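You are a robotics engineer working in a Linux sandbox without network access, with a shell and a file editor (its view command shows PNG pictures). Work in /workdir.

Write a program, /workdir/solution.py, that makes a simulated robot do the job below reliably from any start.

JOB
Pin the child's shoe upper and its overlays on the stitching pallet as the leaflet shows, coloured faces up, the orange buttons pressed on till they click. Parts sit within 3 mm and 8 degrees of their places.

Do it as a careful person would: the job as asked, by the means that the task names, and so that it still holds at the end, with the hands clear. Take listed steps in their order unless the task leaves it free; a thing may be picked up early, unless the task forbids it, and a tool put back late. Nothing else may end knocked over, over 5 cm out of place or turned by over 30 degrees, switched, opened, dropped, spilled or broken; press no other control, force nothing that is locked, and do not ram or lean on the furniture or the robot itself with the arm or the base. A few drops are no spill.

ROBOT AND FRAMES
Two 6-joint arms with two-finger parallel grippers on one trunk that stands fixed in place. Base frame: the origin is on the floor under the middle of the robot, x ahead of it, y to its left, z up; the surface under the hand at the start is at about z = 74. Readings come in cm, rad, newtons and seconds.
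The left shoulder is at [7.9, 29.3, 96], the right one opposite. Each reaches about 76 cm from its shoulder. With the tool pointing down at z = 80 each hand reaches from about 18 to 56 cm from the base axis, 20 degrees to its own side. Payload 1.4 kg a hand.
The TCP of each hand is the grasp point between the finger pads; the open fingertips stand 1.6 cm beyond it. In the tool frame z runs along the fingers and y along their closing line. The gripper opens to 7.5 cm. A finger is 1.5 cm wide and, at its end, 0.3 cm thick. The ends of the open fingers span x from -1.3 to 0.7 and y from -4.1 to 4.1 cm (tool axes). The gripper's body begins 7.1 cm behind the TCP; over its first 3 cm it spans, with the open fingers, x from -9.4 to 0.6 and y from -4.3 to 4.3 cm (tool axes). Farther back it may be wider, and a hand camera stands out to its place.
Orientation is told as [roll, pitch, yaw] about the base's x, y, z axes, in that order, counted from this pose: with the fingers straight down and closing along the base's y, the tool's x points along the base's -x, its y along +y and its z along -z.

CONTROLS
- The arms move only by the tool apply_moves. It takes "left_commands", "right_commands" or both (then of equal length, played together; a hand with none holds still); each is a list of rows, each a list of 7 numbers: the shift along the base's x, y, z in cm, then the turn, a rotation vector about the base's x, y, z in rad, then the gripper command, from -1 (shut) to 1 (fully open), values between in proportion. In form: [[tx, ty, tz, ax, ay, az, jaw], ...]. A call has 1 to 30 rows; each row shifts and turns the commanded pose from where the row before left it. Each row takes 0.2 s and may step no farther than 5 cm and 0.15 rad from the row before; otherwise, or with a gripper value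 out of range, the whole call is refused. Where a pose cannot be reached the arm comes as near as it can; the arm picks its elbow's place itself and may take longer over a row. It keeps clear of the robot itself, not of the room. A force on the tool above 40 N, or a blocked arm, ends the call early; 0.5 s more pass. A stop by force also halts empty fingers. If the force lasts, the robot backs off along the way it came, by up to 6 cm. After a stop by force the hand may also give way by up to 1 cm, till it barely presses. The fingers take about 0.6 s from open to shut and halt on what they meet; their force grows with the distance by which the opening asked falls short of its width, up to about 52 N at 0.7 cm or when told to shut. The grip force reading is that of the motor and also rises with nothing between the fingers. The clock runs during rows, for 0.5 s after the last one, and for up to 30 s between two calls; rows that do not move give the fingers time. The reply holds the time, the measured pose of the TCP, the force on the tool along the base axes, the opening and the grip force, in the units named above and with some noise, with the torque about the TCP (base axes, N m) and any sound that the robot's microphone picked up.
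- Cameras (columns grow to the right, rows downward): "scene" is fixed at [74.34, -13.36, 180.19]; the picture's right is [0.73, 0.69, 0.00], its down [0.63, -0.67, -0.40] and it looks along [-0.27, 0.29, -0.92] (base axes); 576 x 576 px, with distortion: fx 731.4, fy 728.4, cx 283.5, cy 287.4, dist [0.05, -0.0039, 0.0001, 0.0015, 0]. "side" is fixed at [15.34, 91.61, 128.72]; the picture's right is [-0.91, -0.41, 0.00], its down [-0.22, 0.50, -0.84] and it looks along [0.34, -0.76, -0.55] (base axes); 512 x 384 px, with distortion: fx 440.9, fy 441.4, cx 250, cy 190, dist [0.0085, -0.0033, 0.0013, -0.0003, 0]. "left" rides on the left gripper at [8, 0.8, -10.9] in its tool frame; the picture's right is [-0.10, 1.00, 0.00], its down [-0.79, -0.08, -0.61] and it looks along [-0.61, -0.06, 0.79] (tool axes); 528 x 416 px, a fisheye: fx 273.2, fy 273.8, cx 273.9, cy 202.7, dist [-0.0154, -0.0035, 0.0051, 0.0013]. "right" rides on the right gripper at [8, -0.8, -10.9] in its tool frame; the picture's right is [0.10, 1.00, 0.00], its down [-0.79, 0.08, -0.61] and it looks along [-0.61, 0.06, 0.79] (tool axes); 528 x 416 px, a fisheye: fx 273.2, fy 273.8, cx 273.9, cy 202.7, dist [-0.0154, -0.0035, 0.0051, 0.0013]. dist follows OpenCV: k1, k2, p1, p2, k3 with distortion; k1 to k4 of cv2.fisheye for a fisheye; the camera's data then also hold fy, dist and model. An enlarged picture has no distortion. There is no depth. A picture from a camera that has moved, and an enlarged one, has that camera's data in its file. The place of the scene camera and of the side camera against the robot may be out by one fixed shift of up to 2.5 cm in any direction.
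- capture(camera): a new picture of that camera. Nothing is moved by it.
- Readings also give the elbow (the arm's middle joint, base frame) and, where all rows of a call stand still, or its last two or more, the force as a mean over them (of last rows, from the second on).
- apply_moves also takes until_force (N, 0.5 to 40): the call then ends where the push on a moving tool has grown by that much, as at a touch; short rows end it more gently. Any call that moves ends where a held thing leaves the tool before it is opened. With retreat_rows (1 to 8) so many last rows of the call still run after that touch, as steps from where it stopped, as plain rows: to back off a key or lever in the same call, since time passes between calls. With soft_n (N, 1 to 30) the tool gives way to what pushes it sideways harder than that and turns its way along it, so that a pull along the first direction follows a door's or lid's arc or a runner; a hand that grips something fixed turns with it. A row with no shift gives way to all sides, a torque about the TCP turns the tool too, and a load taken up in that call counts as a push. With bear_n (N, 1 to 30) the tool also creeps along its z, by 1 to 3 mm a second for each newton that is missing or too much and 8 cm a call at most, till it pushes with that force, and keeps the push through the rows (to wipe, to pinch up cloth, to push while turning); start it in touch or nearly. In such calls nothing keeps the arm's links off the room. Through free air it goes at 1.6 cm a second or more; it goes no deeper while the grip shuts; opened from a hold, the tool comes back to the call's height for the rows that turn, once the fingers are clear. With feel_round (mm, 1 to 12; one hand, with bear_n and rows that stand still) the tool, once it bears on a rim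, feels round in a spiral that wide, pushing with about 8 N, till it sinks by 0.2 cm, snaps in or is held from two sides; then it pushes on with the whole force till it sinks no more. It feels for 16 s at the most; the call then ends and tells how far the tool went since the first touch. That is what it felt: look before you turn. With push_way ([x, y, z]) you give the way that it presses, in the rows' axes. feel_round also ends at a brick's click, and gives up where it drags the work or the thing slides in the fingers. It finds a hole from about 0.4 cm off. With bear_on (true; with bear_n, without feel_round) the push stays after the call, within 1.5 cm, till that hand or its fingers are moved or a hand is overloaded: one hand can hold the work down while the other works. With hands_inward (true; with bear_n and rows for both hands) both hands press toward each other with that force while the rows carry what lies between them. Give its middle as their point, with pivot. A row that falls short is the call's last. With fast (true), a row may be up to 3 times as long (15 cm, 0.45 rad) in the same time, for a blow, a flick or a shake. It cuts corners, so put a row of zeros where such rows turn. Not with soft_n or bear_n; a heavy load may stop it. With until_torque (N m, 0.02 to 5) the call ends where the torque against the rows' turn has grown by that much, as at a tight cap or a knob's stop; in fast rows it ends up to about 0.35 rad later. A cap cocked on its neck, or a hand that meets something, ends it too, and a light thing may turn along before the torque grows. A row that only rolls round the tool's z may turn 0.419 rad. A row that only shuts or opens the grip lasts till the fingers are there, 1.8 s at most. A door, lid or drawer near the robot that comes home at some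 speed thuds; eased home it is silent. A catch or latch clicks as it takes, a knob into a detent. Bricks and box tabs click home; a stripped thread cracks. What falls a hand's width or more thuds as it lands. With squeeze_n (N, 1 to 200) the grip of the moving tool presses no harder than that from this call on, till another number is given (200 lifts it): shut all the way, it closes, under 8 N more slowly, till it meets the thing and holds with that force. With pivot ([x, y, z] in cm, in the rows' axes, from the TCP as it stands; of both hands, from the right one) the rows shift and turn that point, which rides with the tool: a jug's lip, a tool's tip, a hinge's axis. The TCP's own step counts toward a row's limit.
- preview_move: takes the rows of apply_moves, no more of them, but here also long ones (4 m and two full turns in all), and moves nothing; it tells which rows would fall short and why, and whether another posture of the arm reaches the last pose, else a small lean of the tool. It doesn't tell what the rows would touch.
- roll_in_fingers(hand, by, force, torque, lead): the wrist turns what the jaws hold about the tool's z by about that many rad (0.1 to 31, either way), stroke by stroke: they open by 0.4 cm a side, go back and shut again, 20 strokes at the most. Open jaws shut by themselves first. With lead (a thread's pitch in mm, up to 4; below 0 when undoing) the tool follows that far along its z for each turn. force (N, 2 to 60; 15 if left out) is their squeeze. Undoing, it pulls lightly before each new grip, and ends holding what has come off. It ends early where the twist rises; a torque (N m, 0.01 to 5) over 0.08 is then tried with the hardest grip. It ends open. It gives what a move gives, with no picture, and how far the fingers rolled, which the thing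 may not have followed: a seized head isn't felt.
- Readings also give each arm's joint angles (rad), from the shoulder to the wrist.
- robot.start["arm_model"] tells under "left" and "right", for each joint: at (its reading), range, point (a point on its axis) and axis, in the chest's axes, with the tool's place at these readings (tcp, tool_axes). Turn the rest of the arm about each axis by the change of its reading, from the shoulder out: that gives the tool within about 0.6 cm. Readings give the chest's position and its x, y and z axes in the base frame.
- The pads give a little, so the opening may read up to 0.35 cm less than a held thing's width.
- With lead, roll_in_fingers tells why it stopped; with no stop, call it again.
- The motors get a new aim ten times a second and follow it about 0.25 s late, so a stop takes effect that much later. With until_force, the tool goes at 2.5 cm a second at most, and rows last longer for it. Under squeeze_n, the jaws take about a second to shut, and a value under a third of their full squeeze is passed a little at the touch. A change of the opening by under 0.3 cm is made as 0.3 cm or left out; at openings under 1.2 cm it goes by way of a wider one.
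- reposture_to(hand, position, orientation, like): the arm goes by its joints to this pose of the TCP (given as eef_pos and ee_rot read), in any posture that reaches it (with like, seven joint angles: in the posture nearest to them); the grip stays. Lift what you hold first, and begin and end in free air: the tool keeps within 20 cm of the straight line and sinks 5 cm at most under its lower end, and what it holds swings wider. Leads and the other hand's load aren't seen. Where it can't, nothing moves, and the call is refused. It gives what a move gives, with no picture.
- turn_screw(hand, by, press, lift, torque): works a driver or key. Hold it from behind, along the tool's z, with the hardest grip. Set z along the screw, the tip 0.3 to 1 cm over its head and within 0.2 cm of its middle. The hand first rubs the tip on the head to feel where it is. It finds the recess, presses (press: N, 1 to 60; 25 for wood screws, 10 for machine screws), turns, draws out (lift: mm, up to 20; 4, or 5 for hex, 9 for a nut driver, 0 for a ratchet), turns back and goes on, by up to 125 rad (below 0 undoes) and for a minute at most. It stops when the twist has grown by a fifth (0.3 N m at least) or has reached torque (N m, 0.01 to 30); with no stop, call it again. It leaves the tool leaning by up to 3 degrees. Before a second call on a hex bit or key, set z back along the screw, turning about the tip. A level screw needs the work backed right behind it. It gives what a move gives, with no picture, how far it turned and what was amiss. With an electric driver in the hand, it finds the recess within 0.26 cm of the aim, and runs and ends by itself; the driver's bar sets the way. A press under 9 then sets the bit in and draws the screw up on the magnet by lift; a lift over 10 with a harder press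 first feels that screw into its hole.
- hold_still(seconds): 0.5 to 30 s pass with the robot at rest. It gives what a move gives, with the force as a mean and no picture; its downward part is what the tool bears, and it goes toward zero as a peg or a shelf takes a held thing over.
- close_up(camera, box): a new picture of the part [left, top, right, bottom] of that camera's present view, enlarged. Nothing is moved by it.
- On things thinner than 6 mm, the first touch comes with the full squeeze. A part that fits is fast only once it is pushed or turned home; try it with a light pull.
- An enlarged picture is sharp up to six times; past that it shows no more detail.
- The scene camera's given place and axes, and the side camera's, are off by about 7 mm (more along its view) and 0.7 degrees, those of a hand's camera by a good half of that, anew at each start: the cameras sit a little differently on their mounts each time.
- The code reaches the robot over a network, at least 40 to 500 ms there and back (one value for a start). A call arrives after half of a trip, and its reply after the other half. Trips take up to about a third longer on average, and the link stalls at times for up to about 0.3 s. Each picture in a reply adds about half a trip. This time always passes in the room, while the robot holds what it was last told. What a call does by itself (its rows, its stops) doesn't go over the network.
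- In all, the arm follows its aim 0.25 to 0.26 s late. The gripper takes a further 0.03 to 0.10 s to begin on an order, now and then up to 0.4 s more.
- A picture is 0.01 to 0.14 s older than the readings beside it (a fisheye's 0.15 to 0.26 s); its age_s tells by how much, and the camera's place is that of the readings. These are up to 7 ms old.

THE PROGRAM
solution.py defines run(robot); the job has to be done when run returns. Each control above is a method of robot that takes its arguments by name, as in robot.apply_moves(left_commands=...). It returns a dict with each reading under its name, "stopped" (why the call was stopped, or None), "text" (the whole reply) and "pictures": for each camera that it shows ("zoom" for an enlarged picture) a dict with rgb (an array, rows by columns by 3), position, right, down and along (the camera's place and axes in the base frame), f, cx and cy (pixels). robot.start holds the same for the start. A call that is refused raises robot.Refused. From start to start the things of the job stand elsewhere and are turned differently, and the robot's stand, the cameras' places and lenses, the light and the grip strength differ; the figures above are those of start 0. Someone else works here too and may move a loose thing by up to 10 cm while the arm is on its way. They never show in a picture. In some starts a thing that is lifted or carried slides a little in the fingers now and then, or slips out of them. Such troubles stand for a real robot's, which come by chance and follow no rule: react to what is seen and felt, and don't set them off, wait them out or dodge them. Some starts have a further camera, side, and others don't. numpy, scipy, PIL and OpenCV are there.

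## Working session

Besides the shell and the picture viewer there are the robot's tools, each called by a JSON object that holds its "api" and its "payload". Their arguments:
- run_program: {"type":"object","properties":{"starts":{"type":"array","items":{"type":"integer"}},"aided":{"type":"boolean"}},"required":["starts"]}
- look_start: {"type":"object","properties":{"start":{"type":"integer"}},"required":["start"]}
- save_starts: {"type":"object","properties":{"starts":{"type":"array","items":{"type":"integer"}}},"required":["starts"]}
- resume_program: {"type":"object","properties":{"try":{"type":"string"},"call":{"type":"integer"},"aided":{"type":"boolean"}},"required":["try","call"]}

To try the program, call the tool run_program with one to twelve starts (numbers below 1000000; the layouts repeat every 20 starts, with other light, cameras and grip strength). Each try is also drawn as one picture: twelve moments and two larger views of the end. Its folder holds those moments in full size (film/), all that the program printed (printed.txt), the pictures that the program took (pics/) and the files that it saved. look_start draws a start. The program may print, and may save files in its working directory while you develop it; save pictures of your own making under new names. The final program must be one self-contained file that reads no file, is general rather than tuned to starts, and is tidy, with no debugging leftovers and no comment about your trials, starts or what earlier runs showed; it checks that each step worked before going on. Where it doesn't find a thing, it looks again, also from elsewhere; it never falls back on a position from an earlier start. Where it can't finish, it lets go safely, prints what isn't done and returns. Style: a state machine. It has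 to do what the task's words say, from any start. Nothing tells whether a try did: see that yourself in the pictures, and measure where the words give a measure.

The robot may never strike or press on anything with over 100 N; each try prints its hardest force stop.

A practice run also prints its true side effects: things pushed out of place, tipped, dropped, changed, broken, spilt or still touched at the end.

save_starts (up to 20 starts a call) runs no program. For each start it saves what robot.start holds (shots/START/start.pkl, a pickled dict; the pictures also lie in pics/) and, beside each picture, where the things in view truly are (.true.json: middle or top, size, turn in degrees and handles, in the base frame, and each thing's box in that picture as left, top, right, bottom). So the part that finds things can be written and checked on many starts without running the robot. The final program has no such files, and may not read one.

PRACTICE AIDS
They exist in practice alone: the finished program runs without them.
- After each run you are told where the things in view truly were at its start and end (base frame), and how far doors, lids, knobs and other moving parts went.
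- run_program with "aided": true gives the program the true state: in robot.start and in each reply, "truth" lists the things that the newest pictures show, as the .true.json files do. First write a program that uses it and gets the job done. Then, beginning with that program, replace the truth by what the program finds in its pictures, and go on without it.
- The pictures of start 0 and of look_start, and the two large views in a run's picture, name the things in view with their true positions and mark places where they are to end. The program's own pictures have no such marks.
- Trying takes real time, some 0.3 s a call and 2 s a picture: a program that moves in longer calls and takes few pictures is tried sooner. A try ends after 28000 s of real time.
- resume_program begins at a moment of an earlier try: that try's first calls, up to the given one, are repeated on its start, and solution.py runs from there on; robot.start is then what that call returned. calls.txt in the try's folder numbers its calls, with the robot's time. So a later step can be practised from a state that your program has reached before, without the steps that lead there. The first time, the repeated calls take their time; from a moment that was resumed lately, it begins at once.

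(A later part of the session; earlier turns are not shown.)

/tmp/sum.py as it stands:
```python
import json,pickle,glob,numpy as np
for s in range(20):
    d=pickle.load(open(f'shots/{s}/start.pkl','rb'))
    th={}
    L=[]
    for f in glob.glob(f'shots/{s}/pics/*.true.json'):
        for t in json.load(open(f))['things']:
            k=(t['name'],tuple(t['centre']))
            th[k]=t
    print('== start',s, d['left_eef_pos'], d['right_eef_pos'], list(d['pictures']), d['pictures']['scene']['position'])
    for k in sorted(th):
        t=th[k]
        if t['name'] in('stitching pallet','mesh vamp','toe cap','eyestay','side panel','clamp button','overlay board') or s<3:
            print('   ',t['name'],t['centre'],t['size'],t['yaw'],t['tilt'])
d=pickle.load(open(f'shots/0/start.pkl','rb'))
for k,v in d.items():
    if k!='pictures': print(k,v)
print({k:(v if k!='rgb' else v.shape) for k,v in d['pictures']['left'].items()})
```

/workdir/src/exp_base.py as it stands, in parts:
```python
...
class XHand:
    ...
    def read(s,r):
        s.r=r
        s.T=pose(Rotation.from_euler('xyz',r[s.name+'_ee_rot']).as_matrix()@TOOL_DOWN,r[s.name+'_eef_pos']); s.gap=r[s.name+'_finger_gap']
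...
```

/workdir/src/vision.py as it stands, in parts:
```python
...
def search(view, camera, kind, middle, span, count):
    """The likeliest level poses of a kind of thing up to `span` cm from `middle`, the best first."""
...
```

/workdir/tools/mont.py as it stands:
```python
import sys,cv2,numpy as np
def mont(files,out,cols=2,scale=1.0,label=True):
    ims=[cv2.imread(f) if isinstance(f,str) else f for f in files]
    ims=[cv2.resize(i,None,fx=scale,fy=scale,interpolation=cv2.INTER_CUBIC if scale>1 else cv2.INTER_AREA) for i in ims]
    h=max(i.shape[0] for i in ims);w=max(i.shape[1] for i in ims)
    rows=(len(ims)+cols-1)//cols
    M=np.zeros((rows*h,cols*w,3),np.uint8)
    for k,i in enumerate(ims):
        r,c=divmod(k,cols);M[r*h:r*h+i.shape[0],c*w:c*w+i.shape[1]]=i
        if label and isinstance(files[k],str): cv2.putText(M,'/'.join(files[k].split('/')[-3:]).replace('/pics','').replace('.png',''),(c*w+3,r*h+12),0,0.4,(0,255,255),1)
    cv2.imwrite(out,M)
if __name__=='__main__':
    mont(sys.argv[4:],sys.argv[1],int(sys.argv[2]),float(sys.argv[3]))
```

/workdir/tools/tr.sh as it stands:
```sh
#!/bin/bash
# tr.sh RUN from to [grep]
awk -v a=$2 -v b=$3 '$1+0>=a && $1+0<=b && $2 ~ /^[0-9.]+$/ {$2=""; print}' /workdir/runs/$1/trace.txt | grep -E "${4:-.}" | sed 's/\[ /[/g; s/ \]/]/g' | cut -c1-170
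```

```bash
cd /workdir && cat src/kin.py src/hand.py
```

```text
import collections
import copy
import itertools
import math

import cv2
import numpy as np
from scipy.ndimage import gaussian_filter1d
from scipy.spatial.transform import Rotation

UP = np.array([0.0, 0.0, 1.0])
TOOL_DOWN = np.diag([-1.0, 1.0, -1.0])


# ---------------------------------------------------------------- rigid poses

def unit(v):
    return v / np.linalg.norm(v, axis=-1, keepdims=True)


def turn(vector):
    return cv2.Rodrigues(np.asarray(vector, float))[0]


def turn_vector(R):
    return Rotation.from_matrix(R).as_rotvec()


def pose(R=None, p=(0.0, 0.0, 0.0)):
    T = np.eye(4)
    if R is not None:
        T[:3, :3] = R
    T[:3, 3] = p
    return T


def flat_pose(x, y, z, yaw):
    return pose(turn([0, 0, yaw]), (x, y, z))


def inverse(T):
    return pose(T[:3, :3].T, -T[:3, :3].T @ T[:3, 3])


def carry(T, points):
    return np.asarray(points, float) @ T[:3, :3].T + T[:3, 3]


def carry_all(poses, points):
    return points @ np.swapaxes(poses[:, :3, :3], 1, 2) + poses[:, None, :3, 3]


def shifted(T, shift):
    return pose(p=shift) @ T


def raised(T, height):
    return shifted(T, (0.0, 0.0, height))


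def turned_about(T, point, vector):
    R = turn(vector)
    return pose(R, point - R @ point) @ T


def apart(a, b):
    return np.linalg.norm((a - b)[:2, 3])


def yaw_of(T):
    return math.atan2(T[1, 0] - T[0, 1], T[0, 0] + T[1, 1])


def tilt_of(T):
    return math.acos(np.clip(T[2, 2], -1, 1))


def levelled(T):
    return flat_pose(*T[:3, 3], yaw_of(T))


def rested(T):
    """The pose with its z axis turned to the nearest of upright, level and upside down."""
    tilt = tilt_of(T)
    return turned_about(T, T[:3, 3], unit(np.cross(UP, T[:3, 2]) + 1e-9) * (round(2 * tilt / math.pi) * math.pi / 2 - tilt))


def tool_turn(yaw, lean):
    """Tool axes with a level closing line, the fingers leaning towards the heading `yaw`."""
    return turn([0, 0, yaw]) @ turn([0, -lean, 0]) @ TOOL_DOWN


# ---------------------------------------------------------------- arm geometry

class Chain:
    """Closed-form inverse kinematics of one arm, built from the robot's own arm model."""

    def __init__(self, model, chest):
        joints = [0, 1, 3, 4, 5, 6]
        point = np.array(model["point"])[joints] + chest
        axis = np.array(model["axis"])[joints]
        self.limits = np.array(model["range"])[joints]
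        home = pose(np.array(model["tool_axes"]).T, np.array(model["tcp"]) + chest)
        wrist = point[5] + axis[5] * ((point[4] - point[5]) @ axis[5])
        self.base = np.array([point[0][0], point[0][1], point[1][2]])
        self.offset = np.linalg.norm((point[1] - point[0])[:2])
        self.upper = np.linalg.norm(point[2] - point[1])
        self.lower = np.linalg.norm(point[3] - point[2])
        self.drop = np.linalg.norm(wrist - point[3])
        self.wrist = carry(inverse(home), wrist)
        out = unit((wrist - self.base) * [1, 1, 0])
        side = np.cross(UP, out)
        self.signs = np.sign([axis[0] @ UP, axis[1] @ side, axis[2] @ side, axis[3] @ side,
                              axis[4] @ out, axis[5] @ home[:3, 2]])
        self.zero = np.array(model["at"])[joints] - self.signs * self._shape(home)[0]

    def _shape(self, T):
        x, y, z = np.moveaxis(T[..., :3, :3] @ self.wrist + T[..., :3, 3] - self.base, -1, 0)
        heading = np.arctan2(y, x)
        cos, sin = np.cos(heading)[..., None], np.sin(heading)[..., None]
        out, side, up = cos * T[..., 0, :3] + sin * T[..., 1, :3], cos * T[..., 1, :3] - sin * T[..., 0, :3], T[..., 2, :3]
        pitch = np.arctan2(-out[..., 2], -up[..., 2])
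        hinge = np.cos(pitch)[..., None] * out - np.sin(pitch)[..., None] * up
        r = np.hypot(x, y) - self.offset + self.drop * np.sin(pitch)
        h = z + self.drop * np.cos(pitch)
        span = np.hypot(r, h)
        bend = np.arccos(np.clip((span ** 2 - self.upper ** 2 - self.lower ** 2) / (2 * self.upper * self.lower), -1, 1))
        upper = -np.arctan2(h, r) - np.arctan2(self.lower * np.sin(bend), self.upper + self.lower * np.cos(bend))
        angles = [heading, upper, bend, pitch - upper - bend, np.arcsin(np.clip(side[..., 2], -1, 1)),
                  np.arctan2(hinge[..., 1], -hinge[..., 0])]
        return np.stack(angles, -1), self.upper + self.lower - span

    def solve(self, T):
        """Joint angles for a tool pose, and how many cm the arm could still stretch."""
        angles, spare = self._shape(T)
        return self.zero + self.signs * angles, spare

    def tool(self, q):
        """The tool pose at these joint angles."""
        heading, upper, bend, flex, side, roll = self.signs * (q - self.zero)
        pitch = upper + bend + flex
        r = self.offset + self.upper * math.cos(upper) + self.lower * math.cos(upper + bend) - self.drop * math.sin(pitch)
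        h = -self.upper * math.sin(upper) - self.lower * math.sin(upper + bend) - self.drop * math.cos(pitch)
        swing = turn([0, 0, heading])
        R = swing @ turn([0, pitch, 0]) @ turn([side, 0, 0]) @ TOOL_DOWN @ turn([0, 0, roll])
        return pose(R, self.base + swing @ [r, 0, h] - R @ self.wrist)

    def margin(self, T):
        """Room left to the nearest limit, in cm of stretch or tenths of a radian."""
        q, spare = self.solve(T)
        return np.minimum(spare, 10 * np.min(np.minimum(q - self.limits[:, 0], self.limits[:, 1] - q), axis=-1))


# ---------------------------------------------------------------- one arm with its gripper and camera

OPEN = 7.5
FINGER_CORNER = np.array([0.65, 0.0, 1.6])
FINGER_FACE = pose(np.array([[0.0, 0, 1], [1, 0, 0], [0, 1, 0]]), (0.65, 0, 0))
RUN_UP = np.array([0.012, 0.034, 0.034, -0.055, 0.012, 0.016])
SWING = np.array([0, 1, 0, -1, 0, 0])
BULK, BULK_RADII = np.array([(8.0, 0, -10.9), (0, 0, -9.0), (-9.4, 0, -9.0)]), np.array([2.9, 6.3, 6.3])
TRUNK_FRONT, TRUNK_SIDE = 15.7, 46.0


def finger_marks(gap):
    marks = []
    for line, step in (([(1.38, -2.7), (0.843, -1.38)], 0.1), ([(0.75, -1.1), (0.323, 1.4)], 0.1),
                       ([(0.2, 1.6), (0.08, 1.6)], 0.03)):
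        line = np.array(line) + [gap / 2, 0]
        marks += [Edge(side, 0, 0, dark, step, 0.08, closed=False) for side in (line, (line * [-1, 1])[::-1])]
    return marks


def gripper_solids(gap):
    """The gripper's body and convex slices of both fingers, as corners in the tool's frame."""
    z = np.array([1.6, 0.2, -1.2, -2.7, -4.2, -5.7, -7.2])
    outer = gap / 2 + np.interp(-z, [-1.6, 1.2, 2.7, 7.2], [0.3, 0.77, 1.38, 3.5])
    far = -0.55 - 0.9 * (1.6 - z)
    cuts = np.array([[(0.65, o, h), (0.65, gap / 2, h), (f, gap / 2, h)] for h, o, f in zip(z, outer, far)])
    body = np.array(list(itertools.product((0.6, -9.4), (-5.2, 5.2), (-6.0, -10.0))))
    return [body] + [np.vstack(cuts[k:k + 2]) * [1, side, 1] for k in range(len(z) - 1) for side in (-1, 1)]


class Blocked(Exception):
    """A move was stopped or fell short."""


class Hand(Camera):
    """Moves are given as true tool poses; the readings' tilt and shift and the joints' friction are allowed for."""

    def __init__(self, robot, side):
        super().__init__(robot, side)
        self.chain = Chain(robot.start["arm_model"][side], np.array(robot.start["chest position"]))
        self.clicked = False
        self.note(robot.start)
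        self.aim, self.jaw, self.lags = self.read, 1.0, [np.zeros(6)]
        self.level, self.bias = np.eye(3), np.zeros(3)
        self.field = View(robot.start["pictures"][side])
        self.mount = inverse(self.read) @ self.field.place
        for corners in gripper_solids(2.0):
            self.field.hide_solid(carry(inverse(self.mount), corners), 0.4)
        self.calibrated = self.anchored = False

    def note(self, reply):
        self.read = pose(Rotation.from_euler("xyz", reply[self.name + "_ee_rot"]).as_matrix() @ TOOL_DOWN,
                         reply[self.name + "_eef_pos"])
        self.gap, self.force = reply[self.name + "_finger_gap"], reply[self.name + "_force"]
        self.clicked |= any(sound in str(reply.get("heard")) for sound in ("snap", "click"))

    @property
    def tool(self):
        return pose(self.level @ self.read[:3, :3], self.read[:3, 3] - self.bias)

    @property
    def camera(self):
        return self.tool @ self.mount

    def as_read(self, T):
        T = T.copy()
        T[..., :3, :3] = self.level.T @ T[..., :3, :3]
        T[..., :3, 3] += self.bias
        return T

    def joints(self, T):
        return self.chain.solve(T)[0]

    def room(self, T):
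        return self.chain.margin(self.as_read(T))

    def clearance(self, tools):
        """For each low tool pose, how far the hand and its camera stay from the trunk."""
        x, y, _ = np.moveaxis(carry_all(self.as_read(tools), BULK), -1, 0)
        return (np.maximum(x - TRUNK_FRONT, np.abs(y) - TRUNK_SIDE) - BULK_RADII).min(axis=-1)

    # ---- moving

    def play(self, poses, **options):
        """Takes the commanded pose through `poses`, a row each; tells whether all were within reach."""
        rows = [[*map(float, b[:3, 3] - a[:3, 3]), *map(float, turn_vector(b[:3, :3] @ a[:3, :3].T)), self.jaw]
                for a, b in zip([self.aim] + poses, poses)]
        for first in range(0, len(rows), 30):
            reply = self.robot.apply_moves(**{self.name + "_commands": rows[first:first + 30]}, **options)
            self.note(reply)
            if reply["stopped"] or "out of reach" in reply["text"]:
                say("SHORT", [l for l in reply["text"].split("\n") if "out of reach" in l])
                self.aim = self.read
                if reply["stopped"] or np.linalg.norm((poses[-1] - self.read)[:3, 3]) > 2.0:
                    raise Blocked(reply["stopped"] or "the pose is out of reach")
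                return False
        self.aim = poses[-1]
        return True

    def settle(self):
        """Waits till the arm has stopped swaying."""
        for _ in range(5):
            before = self.read
            self.note(self.robot.hold_still(seconds=0.5))
            if np.linalg.norm((self.read - before)[:3, 3]) < 0.03:
                return

    def between(self, a, b, pace):
        """Poses from a to b that swing with the joints, at a steadily changing height."""
        qa, qb = self.joints(a), self.joints(b)
        length = np.linalg.norm(b[:3, 3] - a[:3, 3])
        for count in itertools.count(max(1, math.ceil(length / pace))):
            poses = [self.chain.tool(qa + (qb - qa) * k / count) for k in range(1, count)] + [b]
            for k, T in enumerate(poses[:-1], 1):
                T[2, 3] = a[2, 3] + (b[2, 3] - a[2, 3]) * k / count
            steps = [inverse(p) @ q for p, q in zip([a] + poses, poses)]
            if all(np.linalg.norm(s[:3, 3]) < 4.8 and np.linalg.norm(turn_vector(s[:3, :3])) < 0.14 for s in steps):
                return poses

    def through(self, stops, pace):
        return [T for a, b in zip([self.aim] + stops, stops) for T in self.between(a, b, pace)]

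    def go(self, goal, via=(), pace=3.5):
        """A move through free air. It ends with the same short run-up every time, so that each joint
        stops on the same side of its friction and of its play, and notes how far the joints then trail."""
        again = np.linalg.norm((goal - self.tool)[:3, 3]) < 2.0
        end = self.joints(self.as_read(goal)) + np.mean(self.lags, axis=0)
        run_up = [self.chain.tool(end - self.chain.signs * RUN_UP * part) for part in (1, 1, 0.65, 0.35, 0.15, 0.04, 0)]
        reached = self.play(self.through([self.as_read(T) for T in via] + run_up[:1], pace) + run_up[1:])
        self.settle()
        if reached:
            self.lags = (self.lags[-3:] if again else []) + [end - self.joints(self.read)]

    def steer(self, goal, points, within):
        """Repeats a move till the readings put these points of the tool's frame where the goal has them."""
        for again in range(5):
            self.go(goal)
            off = carry(self.tool, points) - carry(goal, points)
            say("  steer", off.mean(axis=0), "%.2f" % np.linalg.norm(off[:, :2], axis=1).max())
            if np.linalg.norm(off[:, :2], axis=1).max() < within * (1 + 0.2 * again) and np.abs(off[:, 2]).max() < 0.25:
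                return

    def swing(self, height, pace):
        """Shifts the commanded pose up or down with the elbow at rest, so that its friction plays no part."""
        q, way = self.joints(self.aim), self.chain.signs * SWING
        rate = (self.chain.tool(q + 0.01 * way) - self.chain.tool(q))[2, 3] / 0.01
        self.play(self.through([self.chain.tool(q + way * height / rate)], pace))
        self.settle()

    def sink(self, depth, pushes=1):
        """Goes on down from where `go` ended, into touch if need be."""
        goal = self.read[2, 3] - depth
        for _ in range(pushes):
            if self.read[2, 3] > goal + 0.15:
                self.swing(goal - self.read[2, 3], 0.25)

    def feel_down(self, depth):
        """Goes down in short steps till the tool stops following, by about `depth` at the most."""
        floor, before = self.read[2, 3] - depth, math.inf
        while floor + 0.1 < self.read[2, 3] < before - 0.2:
            before = self.read[2, 3]
            self.swing(-0.45, 0.25)

    def rise(self, height):
        goal = self.read[2, 3] + height
        for _ in range(3):
            if self.read[2, 3] < goal - 0.3:
                self.swing(goal + 0.5 - min(self.read[2, 3], self.aim[2, 3]), 0.8)

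    def travel(self, goal, height, pace=3.5):
        """Up to `height`, across, and down to the goal."""
        here = self.tool
        far = apart(goal, here) > 2 or np.linalg.norm(turn_vector(goal[:3, :3] @ here[:3, :3].T)) > 0.3
        self.go(goal, [self.eased(raised(T, height - T[2, 3]), most=0.3) for T in (here, goal) if far and T[2, 3] < height - 0.5], pace)

    def eased(self, T, most=0.08):
        """The pose, leant outwards by no more than `most` radians if the arm falls short of it."""
        axis = unit(np.cross(T[:3, 3] - self.chain.base, UP))
        options = [turned_about(T, T[:3, 3], axis * angle) for angle in np.arange(0, most + 0.001, 0.005)]
        return options[np.argmax(np.minimum(self.room(np.array(options)), 0.35))]

    def open_to(self, gap, squeeze=None):
        self.jaw = float(np.clip(2 * gap / OPEN - 1, -1, 1))
        self.play([self.aim], **({"squeeze_n": squeeze} if squeeze else {}))

    # ---- looking

    def view(self, reply):
        view = super().view(reply)
        view.bare = view.copy()
        for corners in gripper_solids(self.gap):
            view.hide_solid(carry(inverse(self.mount), corners), 0.06 if self.calibrated else 0.5)
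        return view

    def sees(self, tools, points):
        """For each tool pose, how many of the points the camera has in sight beside nearly shut fingers."""
        return self.field.shows(self.field.project(carry_all(np.linalg.inv(tools @ self.mount), points)), 15).sum(axis=-1)

    def calibrate(self, wide):
        """Finds how the camera sits on the hand from the outline of the open fingers."""
        marks, guess = finger_marks(self.gap), inverse(self.mount) @ FINGER_FACE
        slack = [1.0, 1.0, 1.0, 0.002, 0.002, 0.002]
        fit = max((Fit([wide.bare], marks, guess @ pose(p=shift), slack, 0.7)
                   for shift in itertools.product((-0.8, 0, 0.8), (-0.8, 0.8), (-0.8, 0.8))), key=Fit.share)
        close = self.zoom(wide, carry(fit.pose, np.vstack([m.points for m in marks])))
        fit.refine([wide.bare, close.bare], marks, 0.1)
        if fit.share() > 0.8:
            self.mount, self.calibrated = FINGER_FACE @ inverse(fit.pose), True

    def anchor(self, seen, place):
        """Corrects the readings by a level thing at a known place, which the camera sees at the pose `seen`.

        A large difference in plan is taken to mean that the thing has been moved.
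        """
        self.level = turn(np.cross((self.camera @ seen)[:3, 2], UP)) @ self.level
        twist = yaw_of(place @ inverse(self.camera @ seen))
        if not self.anchored and abs(twist) < 0.15:
            self.level = turn([0, 0, twist]) @ self.level
        off = (self.camera @ seen - place)[:3, 3]
        unmoved = np.linalg.norm(off[:2]) < 2.5 if self.anchored else np.linalg.norm((self.bias + off)[:2]) < 6.5
        self.bias = self.bias + off * (1 if unmoved else UP)
        self.anchored = True
```

View /workdir/start0/pics/000_scene.png

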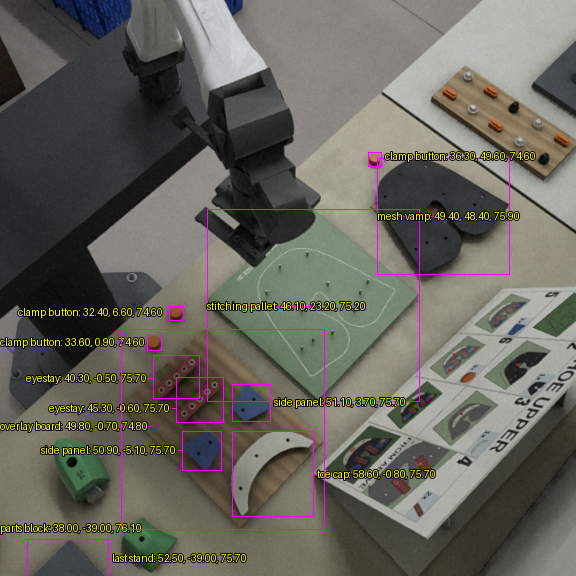

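```bash
cd /workdir && ls runs/ && ls runs/015* && cat tools/mkspot.py tools/st.py tools/lib.py tools/sum.py
```

```text
002_start0
003_start0
004_start2
004_start9
005_start4
006_start14
006_start26
006_start3
006_start45
006_start50
006_start8
007_start4
007_start9
008_start9
009_start0
009_start1
009_start12
009_start4
009_start6
009_start9
010_start0
011_start100
011_start101
011_start102
011_start103
011_start111
011_start112
011_start115
011_start116
012_start100
012_start102
012_start103
012_start105
012_start107
012_start111
012_start112
012_start117
013_start104
013_start106
013_start108
013_start109
013_start110
013_start113
013_start114
013_start117
013_start118
013_start119
013_start132
013_start137
014_start120
014_start121
014_start123
015_start140
015_start141
015_start142
015_start143
015_start145
015_start147
015_start151
015_start152
015_start154
015_start155
015_start156
015_start157
runs/015_start140:
calls.txt
film
film.png
pics
printed.txt
rec.pkl
solution.py
states.pkl
trace.txt

runs/015_start141:
calls.txt
film
film.png
pics
printed.txt
rec.pkl
solution.py
states.pkl
trace.txt

runs/015_start142:
calls.txt
film
film.png
pics
printed.txt
rec.pkl
solution.py
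states.pkl
trace.txt

runs/015_start143:
calls.txt
film
film.png
pics
printed.txt
rec.pkl
solution.py
states.pkl
trace.txt

runs/015_start145:
calls.txt
film
film.png
pics
printed.txt
rec.pkl
solution.py
states.pkl
trace.txt

runs/015_start147:
calls.txt
film
film.png
pics
printed.txt
rec.pkl
solution.py
states.pkl
trace.txt

runs/015_start151:
calls.txt
film
film.png
pics
printed.txt
rec.pkl
solution.py
states.pkl
trace.txt

runs/015_start152:
calls.txt
film
film.png
pics
printed.txt
rec.pkl
solution.py
states.pkl
trace.txt

runs/015_start154:
calls.txt
film
film.png
pics
printed.txt
rec.pkl
solution.py
states.pkl
trace.txt

runs/015_start155:
calls.txt
film
film.png
pics
printed.txt
rec.pkl
solution.py
states.pkl
trace.txt

runs/015_start156:
calls.txt
film
film.png
pics
printed.txt
rec.pkl
solution.py
states.pkl
trace.txt

runs/015_start157:
calls.txt
film
film.png
pics
printed.txt
rec.pkl
solution.py
states.pkl
trace.txt
# collects button sightings (spot) from recorded runs
from lib import *
import cv2
out=[]
for run in sorted(sum([glob.glob(f'/workdir/runs/{a}*') for a in sys.argv[2:]],[])):
    g={}; exec(compile(open(f'{run}/solution.py').read(),'solution.py','exec'),g)
    st,log=pickle.load(open(f'{run}/rec.pkl','rb')); states=pickle.load(open(f'{run}/states.pkl','rb'))
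    un=lambda r: dict(r,pictures={k:dict(p,rgb=cv2.imdecode(p['rgb'],1)[...,::-1].copy()) for k,p in r['pictures'].items()})
    class R:
        Refused=KeyError
        def __init__(s,i): s.i=i; s.start=un(log[i-1][2]) if i else un(st); s.wide=None
        def __getattr__(s,name):
            def call(**k):
                n,_,r=log[s.i]; s.i+=1
                assert n==name
                if n=='capture': s.wide=r
                return un(r)
            return call
    orig=g['Job'].recognise
    def rec(self,eye,wide,fit):
        guess,slack,ch=fit.guess,fit.slack,fit.change.copy()
        f,views=orig(self,eye,wide,fit)
        tr=[t['centre'] for t in r.wide.get('truth',[]) if 'button' in t['name']]; pal=[t for t in r.wide.get('truth',[]) if 'pallet' in t['name']]
        out.append(dict(name=run[14:17]+'_'+run[23:]+':%d'%r.i,eye=eye.name,camera=eye.camera,guess=guess,slack=slack,pics=[list(x['pictures'].values())[0] for x in (r.wide,log[r.i-1][2])],
          hidden=[cv2.imencode('.png',v.hidden)[1] for v in views],old=(f.share(),eye.camera@f.pose),truth=tr,pal=pal,pallet=self.pallet,state=name))
        return f,views
    g['Job'].recognise=rec
    for n0,name,blob in states:
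        if name not in('survey','reach','scan'): continue
        r=R(n0); job=g['load_job'](blob,r)
        if not job.todo or job.kind is not g['BUTTON']: continue
        try: getattr(job,name)()
        except Exception as e: print(run,n0,name,repr(e)[:60])
pickle.dump(out,open(sys.argv[1],'wb')); print(len(out))
from lib import *
import cv2
from mont import mont
g=load('kin','vision','shapes'); globals().update(g)
S=pickle.load(open('/tmp/spot1.pkl','rb'))+pickle.load(open('/tmp/spot2.pkl','rb'))
def views_of(d):
    vs=[View(dict(p,rgb=cv2.imdecode(p['rgb'],1)[...,::-1].copy())) for p in d['pics']]
    for v,h in zip(vs,d['hidden']): v.hidden=cv2.imdecode(h,0)
    return vs
def label(d):
    p=d['old'][1][:3,3]; off=np.array(d['pal'][0]['centre'])-d['pallet'][:3,3] if d['pal'] else np.array([-1.5,-0.8,0]) if '114' in d['name'] else np.zeros(3)
    T=[t for t in d['truth'] if np.linalg.norm((p+off-t)[:2])<2.3]
    if not T: return 'none'
    return 'side' if abs(T[0][2]-75.0)<0.15 else 'up' if T[0][2]<74.9 else 'high'
M=np.array([0,0,-BUTTON.thick/2])
def face(view,T):
    eye=inverse(T)[:3,3]-M
    z=0 if eye[2]>0 else -BUTTON.thick
    c,a=(view.colours(view.project(carry(T,at_height(ring((0,0),r),z)))[None])[0] for r in (0.1,0.55))
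    return np.degrees(math.asin(eye[2]/np.linalg.norm(eye))), c[:,0].mean()/a[:,0].min(), np.array(logs(a)).mean(axis=1)
if __name__=='__main__':
  R=[]
  for d in S:
    vs=views_of(d); mk=BUTTON.marks
    f=Fit(vs[:1],mk,d['guess'],d['slack'],0.7); f.refine(vs,mk,max(0.15,4/vs[0].scale(f.pose[:3,3])))
    f2=Fit(vs,mk,d['guess'],d['slack'],0.15); f=max(f,f2,key=Fit.share)
    side=None
    if f.share()<0.85:
        mid=carry(f.pose,M); sl=np.array(d['slack'])
        starts=[d['guess']@pose(turn([0,0,k*math.pi/6]),M)@pose(turn([math.pi/2,0,0]))@pose(p=-M) for k in range(12)]
        fs=sorted((Fit(vs,mk,T,[sl[0],sl[2],sl[1],sl[3],0.3,sl[3]],0.5,M) for T in starts),key=Fit.share)
        side=fs[-1]; other=max((x for x in fs if x.pose[:3,2]@side.pose[:3,2]<0),key=Fit.share)
    best=max([x for x in (f,side) if x],key=Fit.share)
    P=d['camera']@best.pose
    R.append((d['name'],d['eye'],label(d),f.share(),side.share() if side else 0,other.share() if side else 0,face(vs[1],best.pose),P))
  pickle.dump(R,open('/tmp/st.pkl','wb'))
import sys,pickle,glob,os,json,time
import numpy as np
np.set_printoptions(precision=3,suppress=True,linewidth=170)
def load(*names):
    g={}
    exec(compile(''.join(open(f'/workdir/src/{n}.py').read() for n in names),'src','exec'),g)
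    return g
def draw(g,fits,v=None,scale=1):
    import cv2
    if not isinstance(fits,list): fits=[fits]
    if v is None: v=fits[0].matches[0][1].view
    im=np.uint8(np.clip(v.rgb*np.where(v.hidden[...,None]>0,0.75,1)+np.where(v.hidden[...,None]>0,[0,0,30],0),0,255))[...,::-1]
    im=cv2.resize(im,None,fx=scale,fy=scale,interpolation=cv2.INTER_CUBIC)
    for fit in fits:
      for mark,m in fit.matches:
        if not len(m.points) or m.view.rgb is not v.rgb: continue
        for p,r in zip(v.project(g['carry'](fit.pose,m.points)),m.misses(fit.pose)):
            cv2.circle(im,tuple(np.int32(((p+.5)*scale-.5)*16)),14,(0,255,255) if abs(r)<1.3 else (255,0,255),-1,cv2.LINE_AA,4)
    return im
# one line per cycle
import sys,re
for run in sys.argv[1:]:
    print('==',run); cur=''; n=0
    for l in open(f'/workdir/runs/{run}/trace.txt'):
        m=re.match(r'\s*(\d+)\s+([\d.]+) (.*)',l)
        if not m: continue
        c,t,x=m.groups(); x=x.strip()
        if x.startswith('move'):
            if cur: print(cur)
            w=x.split(); cur='%s %s'%(c,re.sub(r'\s+',' ',x[5:]).replace(' lean ','').replace('width','w').replace('cost','c').replace('True','').replace('False','REST'))
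            cur=re.sub(r'(\d)\.\d+(?=[ \]])',lambda m:m.group(0)[:3],cur)
        elif x in('straddle','pinch','check_press','lift','align','lower','press','release','lay','put_back','let_go','scan','finish','fetch','inspect','tamp','upend','push'): cur+=' '+x[:2].upper()+('' if x in('straddle','pinch','align','lower','release','lift') else x[2].upper()); n=0
        elif x.startswith('miss') or x.startswith('off'): cur+='.'
        elif x.startswith('SHORT'): cur+='!'
        elif x.startswith('STOPPED'): cur+=' STOP@'+c
        elif x.startswith('PINNED'): cur+=' ok'
        elif x.startswith('Traceback'): cur+=' CRASH'
    print(cur)
```

```bash
cd /workdir && python3 - <<'E'
import re,glob
for f in sorted(glob.glob('runs/01[345]_*/trace.txt')):
    L=open(f).read().split('\n'); out=[]
    lean=None;kind=None;at=None
    for i,l in enumerate(L):
        m=re.search(r' move (\w+)(?: \w+)? (left|right) lean (-?\d+)',l)
        if m: kind,lean=m.group(1),m.group(3)
        m=re.search(r'at grip \[(.*?)\]',l)
        if m: at=float(m.group(1).split()[2])
        m=re.search(r' gap ([\d.]+) width',l)
        if m and kind=='button':
            o=[re.search(r'overhang (\S+)',x) for x in L[i:i+4]]; o=[x.group(1) for x in o if x]
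            out.append('%s:g%s z%.2f o%s'%(lean,m.group(1),at,o[0] if o else '-'))
    print(f[5:17],' | '.join(out))
E
grep -h "spot button.*tilt \(8\|9\|1[0-9]\)[0-9]" runs/01[45]_*/trace.txt | awk '$NF>0.66' | head -40
```

```text
013_start104 0:g1.92 z0.13 o-0.37 | 10:g1.92 z0.12 o-0.33 | 20:g1.92 z-0.07 o-0.28
013_start106 0:g1.93 z-0.02 o-0.38 | 10:g1.93 z-0.09 o-0.12 | 28:g1.93 z-0.10 o-0.18
013_start108 0:g1.9 z0.06 o-0.35 | 20:g1.94 z0.10 o-0.17 | 20:g1.9 z-0.30 o-0.10
013_start109 0:g1.92 z0.01 o-0.39 | 20:g1.92 z0.08 o-0.33 | 20:g1.87 z0.01 o-0.41
013_start110 0:g1.94 z-0.10 o-0.29 | 20:g1.94 z-0.13 o-0.10 | 20:g1.94 z0.23 o-0.16 | 20:g1.92 z-0.16 o-0.27
013_start113 20:g1.88 z0.02 o-0.36 | 28:g1.91 z0.00 o-0.31 | 28:g1.91 z0.10 o-0.48
013_start114 0:g1.93 z0.04 o-0.42 | 10:g1.93 z-0.05 o-0.31 | 0:g1.93 z0.01 o-0.18 | 0:g1.9 z0.12 o-0.40 | 0:g1.9 z0.10 o-0.32
013_start117 10:g1.93 z-0.08 o-0.13 | 28:g1.91 z-0.10 o-0.27 | 52:g0.0 z1.09 o- | 52:g0.0 z1.21 o- | 52:g0.0 z1.54 o- | 52:g1.93 z-0.06 o-0.33 | 36:g1.93 z-0.25 o-0.16
013_start118 0:g1.89 z-0.07 o-0.31 | 0:g1.92 z0.03 o-0.31 | 10:g1.92 z-0.02 o-0.13
013_start119 10:g1.92 z-0.01 o-0.24 | 28:g1.92 z-0.11 o-0.25 | 28:g1.92 z0.01 o-0.39
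013_start132 10:g1.9 z0.00 o-0.37 | 20:g1.89 z0.15 o-0.45 | 28:g1.9 z-0.14 o-0.23
013_start137 20:g1.87 z-0.02 o-0.34 | 28:g1.92 z-0.18 o-0.17 | 50:g1.9 z-0.07 o- | 50:g1.9 z-0.10 o- | 52:g1.9 z-0.08 o- | 52:g1.92 z-0.12 o- | 52:g1.9 z-0.12 o0.56 | 28:g1.9 z-0.27 o-0.15
014_start120 40:g1.89 z0.04 o-1.06
014_start121 40:g1.93 z-0.03 o-1.12 | 40:g1.89 z-0.04 o-0.79 | 40:g1.92 z-0.01 o-1.09 | 10:g1.92 z0.07 o-0.39 | 40:g1.93 z-0.09 o-1.16 | -28:g1.89 z0.05 o-0.01 | 28:g1.92 z0.12 o-0.51 | 28:g1.89 z0.04 o-0.42 | 28:g1.89 z0.03 o-0.31 | 28:g1.93 z0.03 o-0.30 | 28:g1.93 z-0.13 o-0.20 | 28:g1.93 z-0.15 o-0.26 | 28:g1.88 z0.05 o-0.18 | 28:g1.89 z-0.05 o-0.33 | 28:g1.93 z-0.05 o-0.36 | 28:g1.92 z-0.01 o-0.25 | 28:g1.89 z-0.13 o-0.19 | 20:g1.92 z-0.18 o-0.15
014_start123 40:g1.9 z-0.01 o-1.10 | 40:g1.9 z-0.02 o-0.82 | 40:g1.9 z-0.07 o-1.16 | -28:g1.9 z-0.04 o0.26 | 10:g1.94 z-0.00 o-0.40 | 20:g1.94 z-0.04 o-0.30 | 20:g1.9 z-0.11 o-0.12 | 20:g1.94 z-0.19 o-0.14 | 20:g1.9 z-0.19 o-0.24 | 20:g1.9 z0.03 o-0.31 | 20:g1.9 z-0.12 o-0.20 | 28:g1.9 z-0.18 o-0.16 | 28:g1.94 z-0.03 o-0.18 | 28:g1.9 z-0.04 o-0.23 | 28:g1.9 z-0.17 o-0.26 | 20:g1.86 z0.08 o-0.30 | 28:g1.9 z-0.09 o-0.24 | 28:g1.9 z-0.01 o-0.17 | 20:g1.94 z-0.09 o-0.24
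015_start140 10:g1.91 z0.10 o-0.34 | 10:g1.88 z-0.05 o-0.31 | 10:g1.9 z-0.10 o-0.18
015_start141 10:g1.91 z0.15 o-0.54 | 20:g1.93 z-0.23 o-0.18 | 36:g1.91 z0.09 o-0.47
015_start142 10:g1.92 z-0.08 o-0.39 | 10:g1.92 z-0.07 o-0.14 | 20:g1.9 z-0.01 o-0.13
015_start143 10:g1.89 z0.09 o-0.37 | 20:g1.92 z-0.07 o-0.35 | 36:g1.89 z0.07 o-0.34
015_start145 10:g1.89 z-0.05 o-0.34 | 10:g1.91 z-0.06 o-0.19 | 10:g1.89 z0.00 o-0.38
015_start147 10:g1.89 z0.07 o-0.49 | 20:g1.89 z-0.17 o-0.16 | 20:g1.91 z-0.09 o-0.38
015_start151 10:g1.94 z-0.08 o-0.22 | 20:g1.94 z-0.02 o-0.23 | 36:g1.9 z-0.17 o-0.23
015_start152 10:g1.92 z-0.08 o-0.31 | 20:g1.92 z0.01 o-0.30 | 28:g1.9 z0.03 o-0.36
015_start154 10:g1.89 z-0.04 o-0.25 | 10:g1.92 z0.02 o-0.35
015_start155 10:g1.89 z-0.05 o-0.33 | 20:g1.91 z-0.04 o-0.23 | 28:g1.91 z-0.02 o-0.33
015_start156 10:g1.92 z-0.01 o-0.34 | 28:g1.92 z-0.08 o-0.21 | 36:g1.94 z-0.04 o-0.25
015_start157 10:g1.87 z0.08 o-0.41 | 28:g1.91 z-0.09 o-0.20 | 52:g1.78 z0.83 o-1.05 | 45:g1.89 z-0.08 o-0.17 | 36:g1.93 z-0.05 o-0.33
  7  10.5  spot button [33.09 -0.5  71.94] -77 tilt 177 0.97
  8  10.5  spot button [31.94  5.18 71.77] -70 tilt 178 0.90
  9  10.5  spot button [35.43 48.19 72.28] -3 tilt 177 0.84
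 31  59.5  spot button [31.32  5.48 73.96] -57 tilt 179 0.98
 62 107.0  spot button [33.09 -0.5  71.91] -77 tilt 177 0.98
 63 107.0  spot button [ 33.11 -12.96  72.4 ] 17 tilt 92 0.80
 64 107.0  spot button [35.43 48.19 72.24] -2 tilt 177 0.84
 68 119.5  spot button [ 31.87 -11.71  75.44] 17 tilt 93 0.69
 80 140.0  spot button [33.09 -0.5  71.92] -78 tilt 177 0.98
 81 140.0  spot button [ 33.11 -12.96  72.44] 17 tilt 92 0.81
 82 140.0  spot button [35.43 48.19 72.25] -4 tilt 177 0.84
 86 152.7  spot button [ 31.87 -11.72  75.4 ] 17 tilt 94 0.69
 98 173.5  spot button [33.03 -0.6  73.24] 162 tilt 179 0.97
 99 173.5  spot button [ 32.93 -12.86  74.54] 17 tilt 97 0.81
100 173.5  spot button [35.4  48.31 73.87] 37 tilt 179 0.84
104 186.0  spot button [ 31.87 -11.72  75.54] 17 tilt 92 0.68
117 207.2  spot button [33.08 -0.49 71.95] -78 tilt 177 0.97
118 207.2  spot button [ 33.03 -12.86  72.88] 18 tilt 96 0.81
119 207.2  spot button [35.43 48.19 72.25] -5 tilt 177 0.85
123 219.6  spot button [ 31.87 -11.71  75.47] 17 tilt 93 0.69
135 240.1  spot button [33.08 -0.49 71.93] -78 tilt 177 0.97
136 240.1  spot button [ 33.11 -12.96  72.4 ] 17 tilt 92 0.80
137 240.1  spot button [35.43 48.19 72.27] -2 tilt 177 0.84
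141 252.2  spot button [ 31.88 -11.71  75.43] 17 tilt 93 0.69
153 272.8  spot button [33.09 -0.5  71.92] -78 tilt 177 0.97
154 272.8  spot button [ 33.11 -12.96  72.44] 17 tilt 92 0.80
155 272.8  spot button [35.43 48.19 72.26] -2 tilt 177 0.84
159 285.1  spot button [ 31.91 -11.7   75.43] 17 tilt 93 0.71
171 305.5  spot button [33.09 -0.5  71.92] -76 tilt 177 0.97
172 305.5  spot button [ 33.03 -12.86  72.86] 18 tilt 96 0.81
173 305.5  spot button [35.43 48.19 72.25] -2 tilt 177 0.84
177 318.1  spot button [ 31.92 -11.76  75.52] 17 tilt 93 0.69
189 338.1  spot button [33.08 -0.49 71.96] -76 tilt 177 0.97
190 338.1  spot button [ 33.11 -12.96  72.44] 17 tilt 92 0.80
191 338.1  spot button [35.44 48.2  72.23] -3 tilt 177 0.84
195 351.3  spot button [ 31.87 -11.72  75.44] 17 tilt 94 0.69
208 373.4  spot button [33.08 -0.49 71.94] -78 tilt 177 0.97
209 373.4  spot button [ 33.02 -12.85  72.87] 17 tilt 96 0.81
210 373.4  spot button [35.44 48.2  72.2 ] -2 tilt 177 0.83
214 386.1  spot button [ 31.91 -11.74  75.46] 17 tilt 93 0.68
```

```bash
cd /workdir && grep -h "spot button" runs/01[2345]_*/trace.txt | python3 -c "
import sys,re
for l in sys.stdin:
    m=re.search(r'\[(.*?)\] (\S+) tilt (\d+) (\S+)',l)
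    if not m: continue
    p=[float(x) for x in m.group(1).split()]
    if p[0]>62 and float(m.group(4))>0.6: print(l.rstrip())
" | sort -k5 | uniq | head -60; bash tools/tr.sh 015_start157 380 460 | cut -c1-170 | head -70
```

```text
569 798.5  spot button [64.54 30.95 75.45] 15 tilt 1 0.98
574 810.8  spot button [64.79 31.12 74.81] 15 tilt 1 0.90
620 881.9  spot button [67.85 -0.33 74.41] 15 tilt 3 0.96
615 864.0  spot button [67.93 -1.29 74.9 ] 15 tilt 1 0.88
545 749.7  spot button [67.94 -1.29 74.88] 15 tilt 1 0.90
472 655.6  spot button [67.95 -1.28 74.93] 15 tilt 1 0.88
539 778.4  spot button [69.4   1.23 73.92] 15 tilt 2 0.95
711 1043.5  spot button [69.41  1.21 73.82] 15 tilt 2 0.93
565 811.9  spot button [69.41  1.21 73.91] 15 tilt 2 0.95
644 930.5  spot button [69.41  1.23 73.91] 15 tilt 2 0.94
678 987.6  spot button [69.42  1.2  73.85] 15 tilt 2 0.95
549 791.3  spot button [69.42  1.2  73.92] 15 tilt 2 0.92
626 886.9  spot button [69.42  1.2  73.93] 15 tilt 2 0.95
610 872.1  spot button [69.43  1.17 73.85] 15 tilt 2 0.92
481 705.5  spot button [69.43  1.19 73.88] 15 tilt 2 0.92
723 1013.0  spot button [69.46  1.13 73.78] 15 tilt 2 0.94
764 1301.1  spot button [70.1  -2.3  74.32] 15 tilt 1 0.95
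792 1367.0  spot button [70.13 -2.07 74.28] 14 tilt 2 0.92
726 1222.1  spot button [70.19 -2.66 73.99] 15 tilt 2 0.88
689 1145.2  spot button [70.27 -2.84 73.95] 15 tilt 2 0.86
587 956.2  spot button [70.39 -3.04 73.93] 15 tilt 1 0.89
526 863.7  spot button [70.41 -3.09 73.91] 15 tilt 2 0.87
660 1079.4  spot button [70.43 -3.15 73.83] 15 tilt 2 0.87
732 1244.9  spot button [70.56 -1.94 74.68] 15 tilt 3 0.91
797 1391.9  spot button [70.63 -1.6  74.69] 15 tilt 2 0.94
769 1328.0  spot button [70.66 -1.84 74.79] 15 tilt 2 0.95
697 1092.4  spot button [70.74 15.78 80.82] -91 tilt 86 0.80
602 932.0  spot button [70.75 15.79 80.83] -91 tilt 86 0.81
519 803.5  spot button [70.77 15.77 80.79] -91 tilt 86 0.80
649 949.5  spot button [70.83  0.49 74.63] -0 tilt 2 0.95
684 1006.4  spot button [70.86  0.49 74.65] 15 tilt 2 0.94
615 893.1  spot button [70.86  0.51 74.66] -0 tilt 2 0.96
695 1172.0  spot button [70.86 -1.99 74.73] 15 tilt 2 0.94
716 1068.3  spot button [71.01  0.46 74.82] 15 tilt 2 0.92
666 1106.4  spot button [71.09 -2.23 74.71] 15 tilt 2 0.94
751 1137.0  spot button [74.09 16.48 78.84] 12 tilt 24 0.76
1741 2702.3  spot button [74.28 16.35 79.21] 15 tilt 29 0.75
487 805.6  spot button [75.09 32.36 73.9 ] -96 tilt 82 0.67
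552 915.5  spot button [75.12 32.39 73.71] -96 tilt 81 0.67
618 1025.1  spot button [75.14 32.4  73.67] -96 tilt 81 0.67
521 812.0  spot button [75.88 25.8  72.27] 16 tilt 17 0.77
461 733.1  spot button [75.94 25.77 72.57] 16 tilt 16 0.76
607 940.6  spot button [75.96 25.79 72.51] 16 tilt 16 0.77
546 854.5  spot button [75.97 25.81 72.48] 16 tilt 16 0.77
383  spot side panel [52.12 -10.83 75.59] 6 tilt 2 0.83
383  straddle
387  part [52.19 -10.76 75.58] tilt [2. 0.2] moved [0.08 0.07 -0.01] [(209, 220), (14, 24)]
387  off [-0.14 -0.26 1.09] [-0.01 -0. -0.]
391  part [52.2 -10.76 75.59] tilt [2. 0.2] moved [0.01 0. 0.01] [(205, 220), (14, 24)]
391  off [0.02 0.14 1.16] [-0.01 -0. 0.01]
393  at grip [0.1 0.18 -0.03] [-1.0, -1.2, -0.6]
393  pinch
394  gap 4.1 width 4.2
394  overhang 0.15
394  lift
399  part [51.68 -10.75 77.82] tilt [2.5 -1.5] moved [0.04 0.16 0.23] [(138, 138), (15, 24)]
399  lay
403  part [35.77 -4.54 77.29] tilt [0.1 0.4] moved [0.01 -0. -0.] [(138, 138), (16, 24)]
403  pallet [52.07 7.12 74.32] [(66, 71), (6, 18), (104, 118)] doubt 0.068 False
405  set_down
411  laid [-0.05 0.08 0.22] [-1.3, -1.5, 4.2]
411  let_go
415  survey
419  scene pallet [52.5 7.7 73.45] 0.94
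420  spot side panel [36.09 -4.46 74.7] 90 tilt 2 0.96
420  plan
420  move side panel left lean 36 width 4.2 cost 10.4 [36.09 -4.46] -> [57.31 1.1] True
420  reach
424  spot side panel [36.81 -3.99 74.11] 90 tilt 2 0.98
424  straddle
428  part [36.59 -4.06 74.08] tilt [-2.1 -0.6] moved [-0.23 -0.07 -0.03] [(220, 220), (18, 24)]
428  off [0.09 -0.03 1.28] [0. 0.01 -0.]
432  at grip [0.19 0.01 0.17] [-1.6, 0.9, 3.5]
432  pinch
433  gap 4.1 width 4.2
435  part [37.04 -4.14 74.08] tilt [-2.2 -0.4] moved [0.19 0.02 -0.05] [(154, 154), (18, 24)]
435  overhang -0.08
435  lift
439  part [36.53 -3.71 76.46] tilt [-1.5 -0.9] moved [-0. -0.01 -0.01] [(153, 154), (18, 24)]
439  bring
441  align
443  part [57.25 1.34 78.33] tilt [0.4 -0.4] moved [-0.01 -0. -0.] [(154, 154), (24, 24)]
443  pallet [52.56 7.8 74.95] [(50, 51), (15, 18), (59, 87)] doubt 0.016 True
443  miss [-0.05 -0.22] mean [-0.05 -0.21] z 3.03 3.04
448  part [57.35 1.14 77.28] tilt [0. -0.] moved [-0.02 0.01 0.01] [(153, 153), (23, 24)]
448  pallet [52.43 7.61 75.] [(48, 48), (9, 12), (61, 79)] doubt 0.024 True
448  miss [-0.04 -0.01] mean [-0.04 -0.] z 1.99 1.99
450  steer [0.04 -0.05 0.19] 0.07
452  steer [0.01 -0.03 0.02] 0.04
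454  part [57.44 1.16 76.94] tilt [-0.1 -0.1] moved [0. -0. -0.] [(155, 155), (22, 24)]
454  pallet [52.53 7.73 74.99] [(43, 45), (10, 12), (56, 78)] doubt 0.024 True
454  miss [0.07 -0.04] mean [0.07 -0.04] z 1.68 1.68
454  lower
454  miss [0.07 -0.04] mean [0.07 -0.04] z 1.68 1.68
456  force [-0.5, 0.2, 0.9]
458  part [57.49 1.07 76.45] tilt [-0.5 -0.] moved [-0. 0. 0.] [(143, 155), (21, 24)]
458  pallet [52.5 7.69 74.97] [(50, 51), (10, 12), (45, 75)] doubt 0.017 True
458  miss [0.14 0.04] mean [0.14 0.03] z 1.16 1.17
458  release
```

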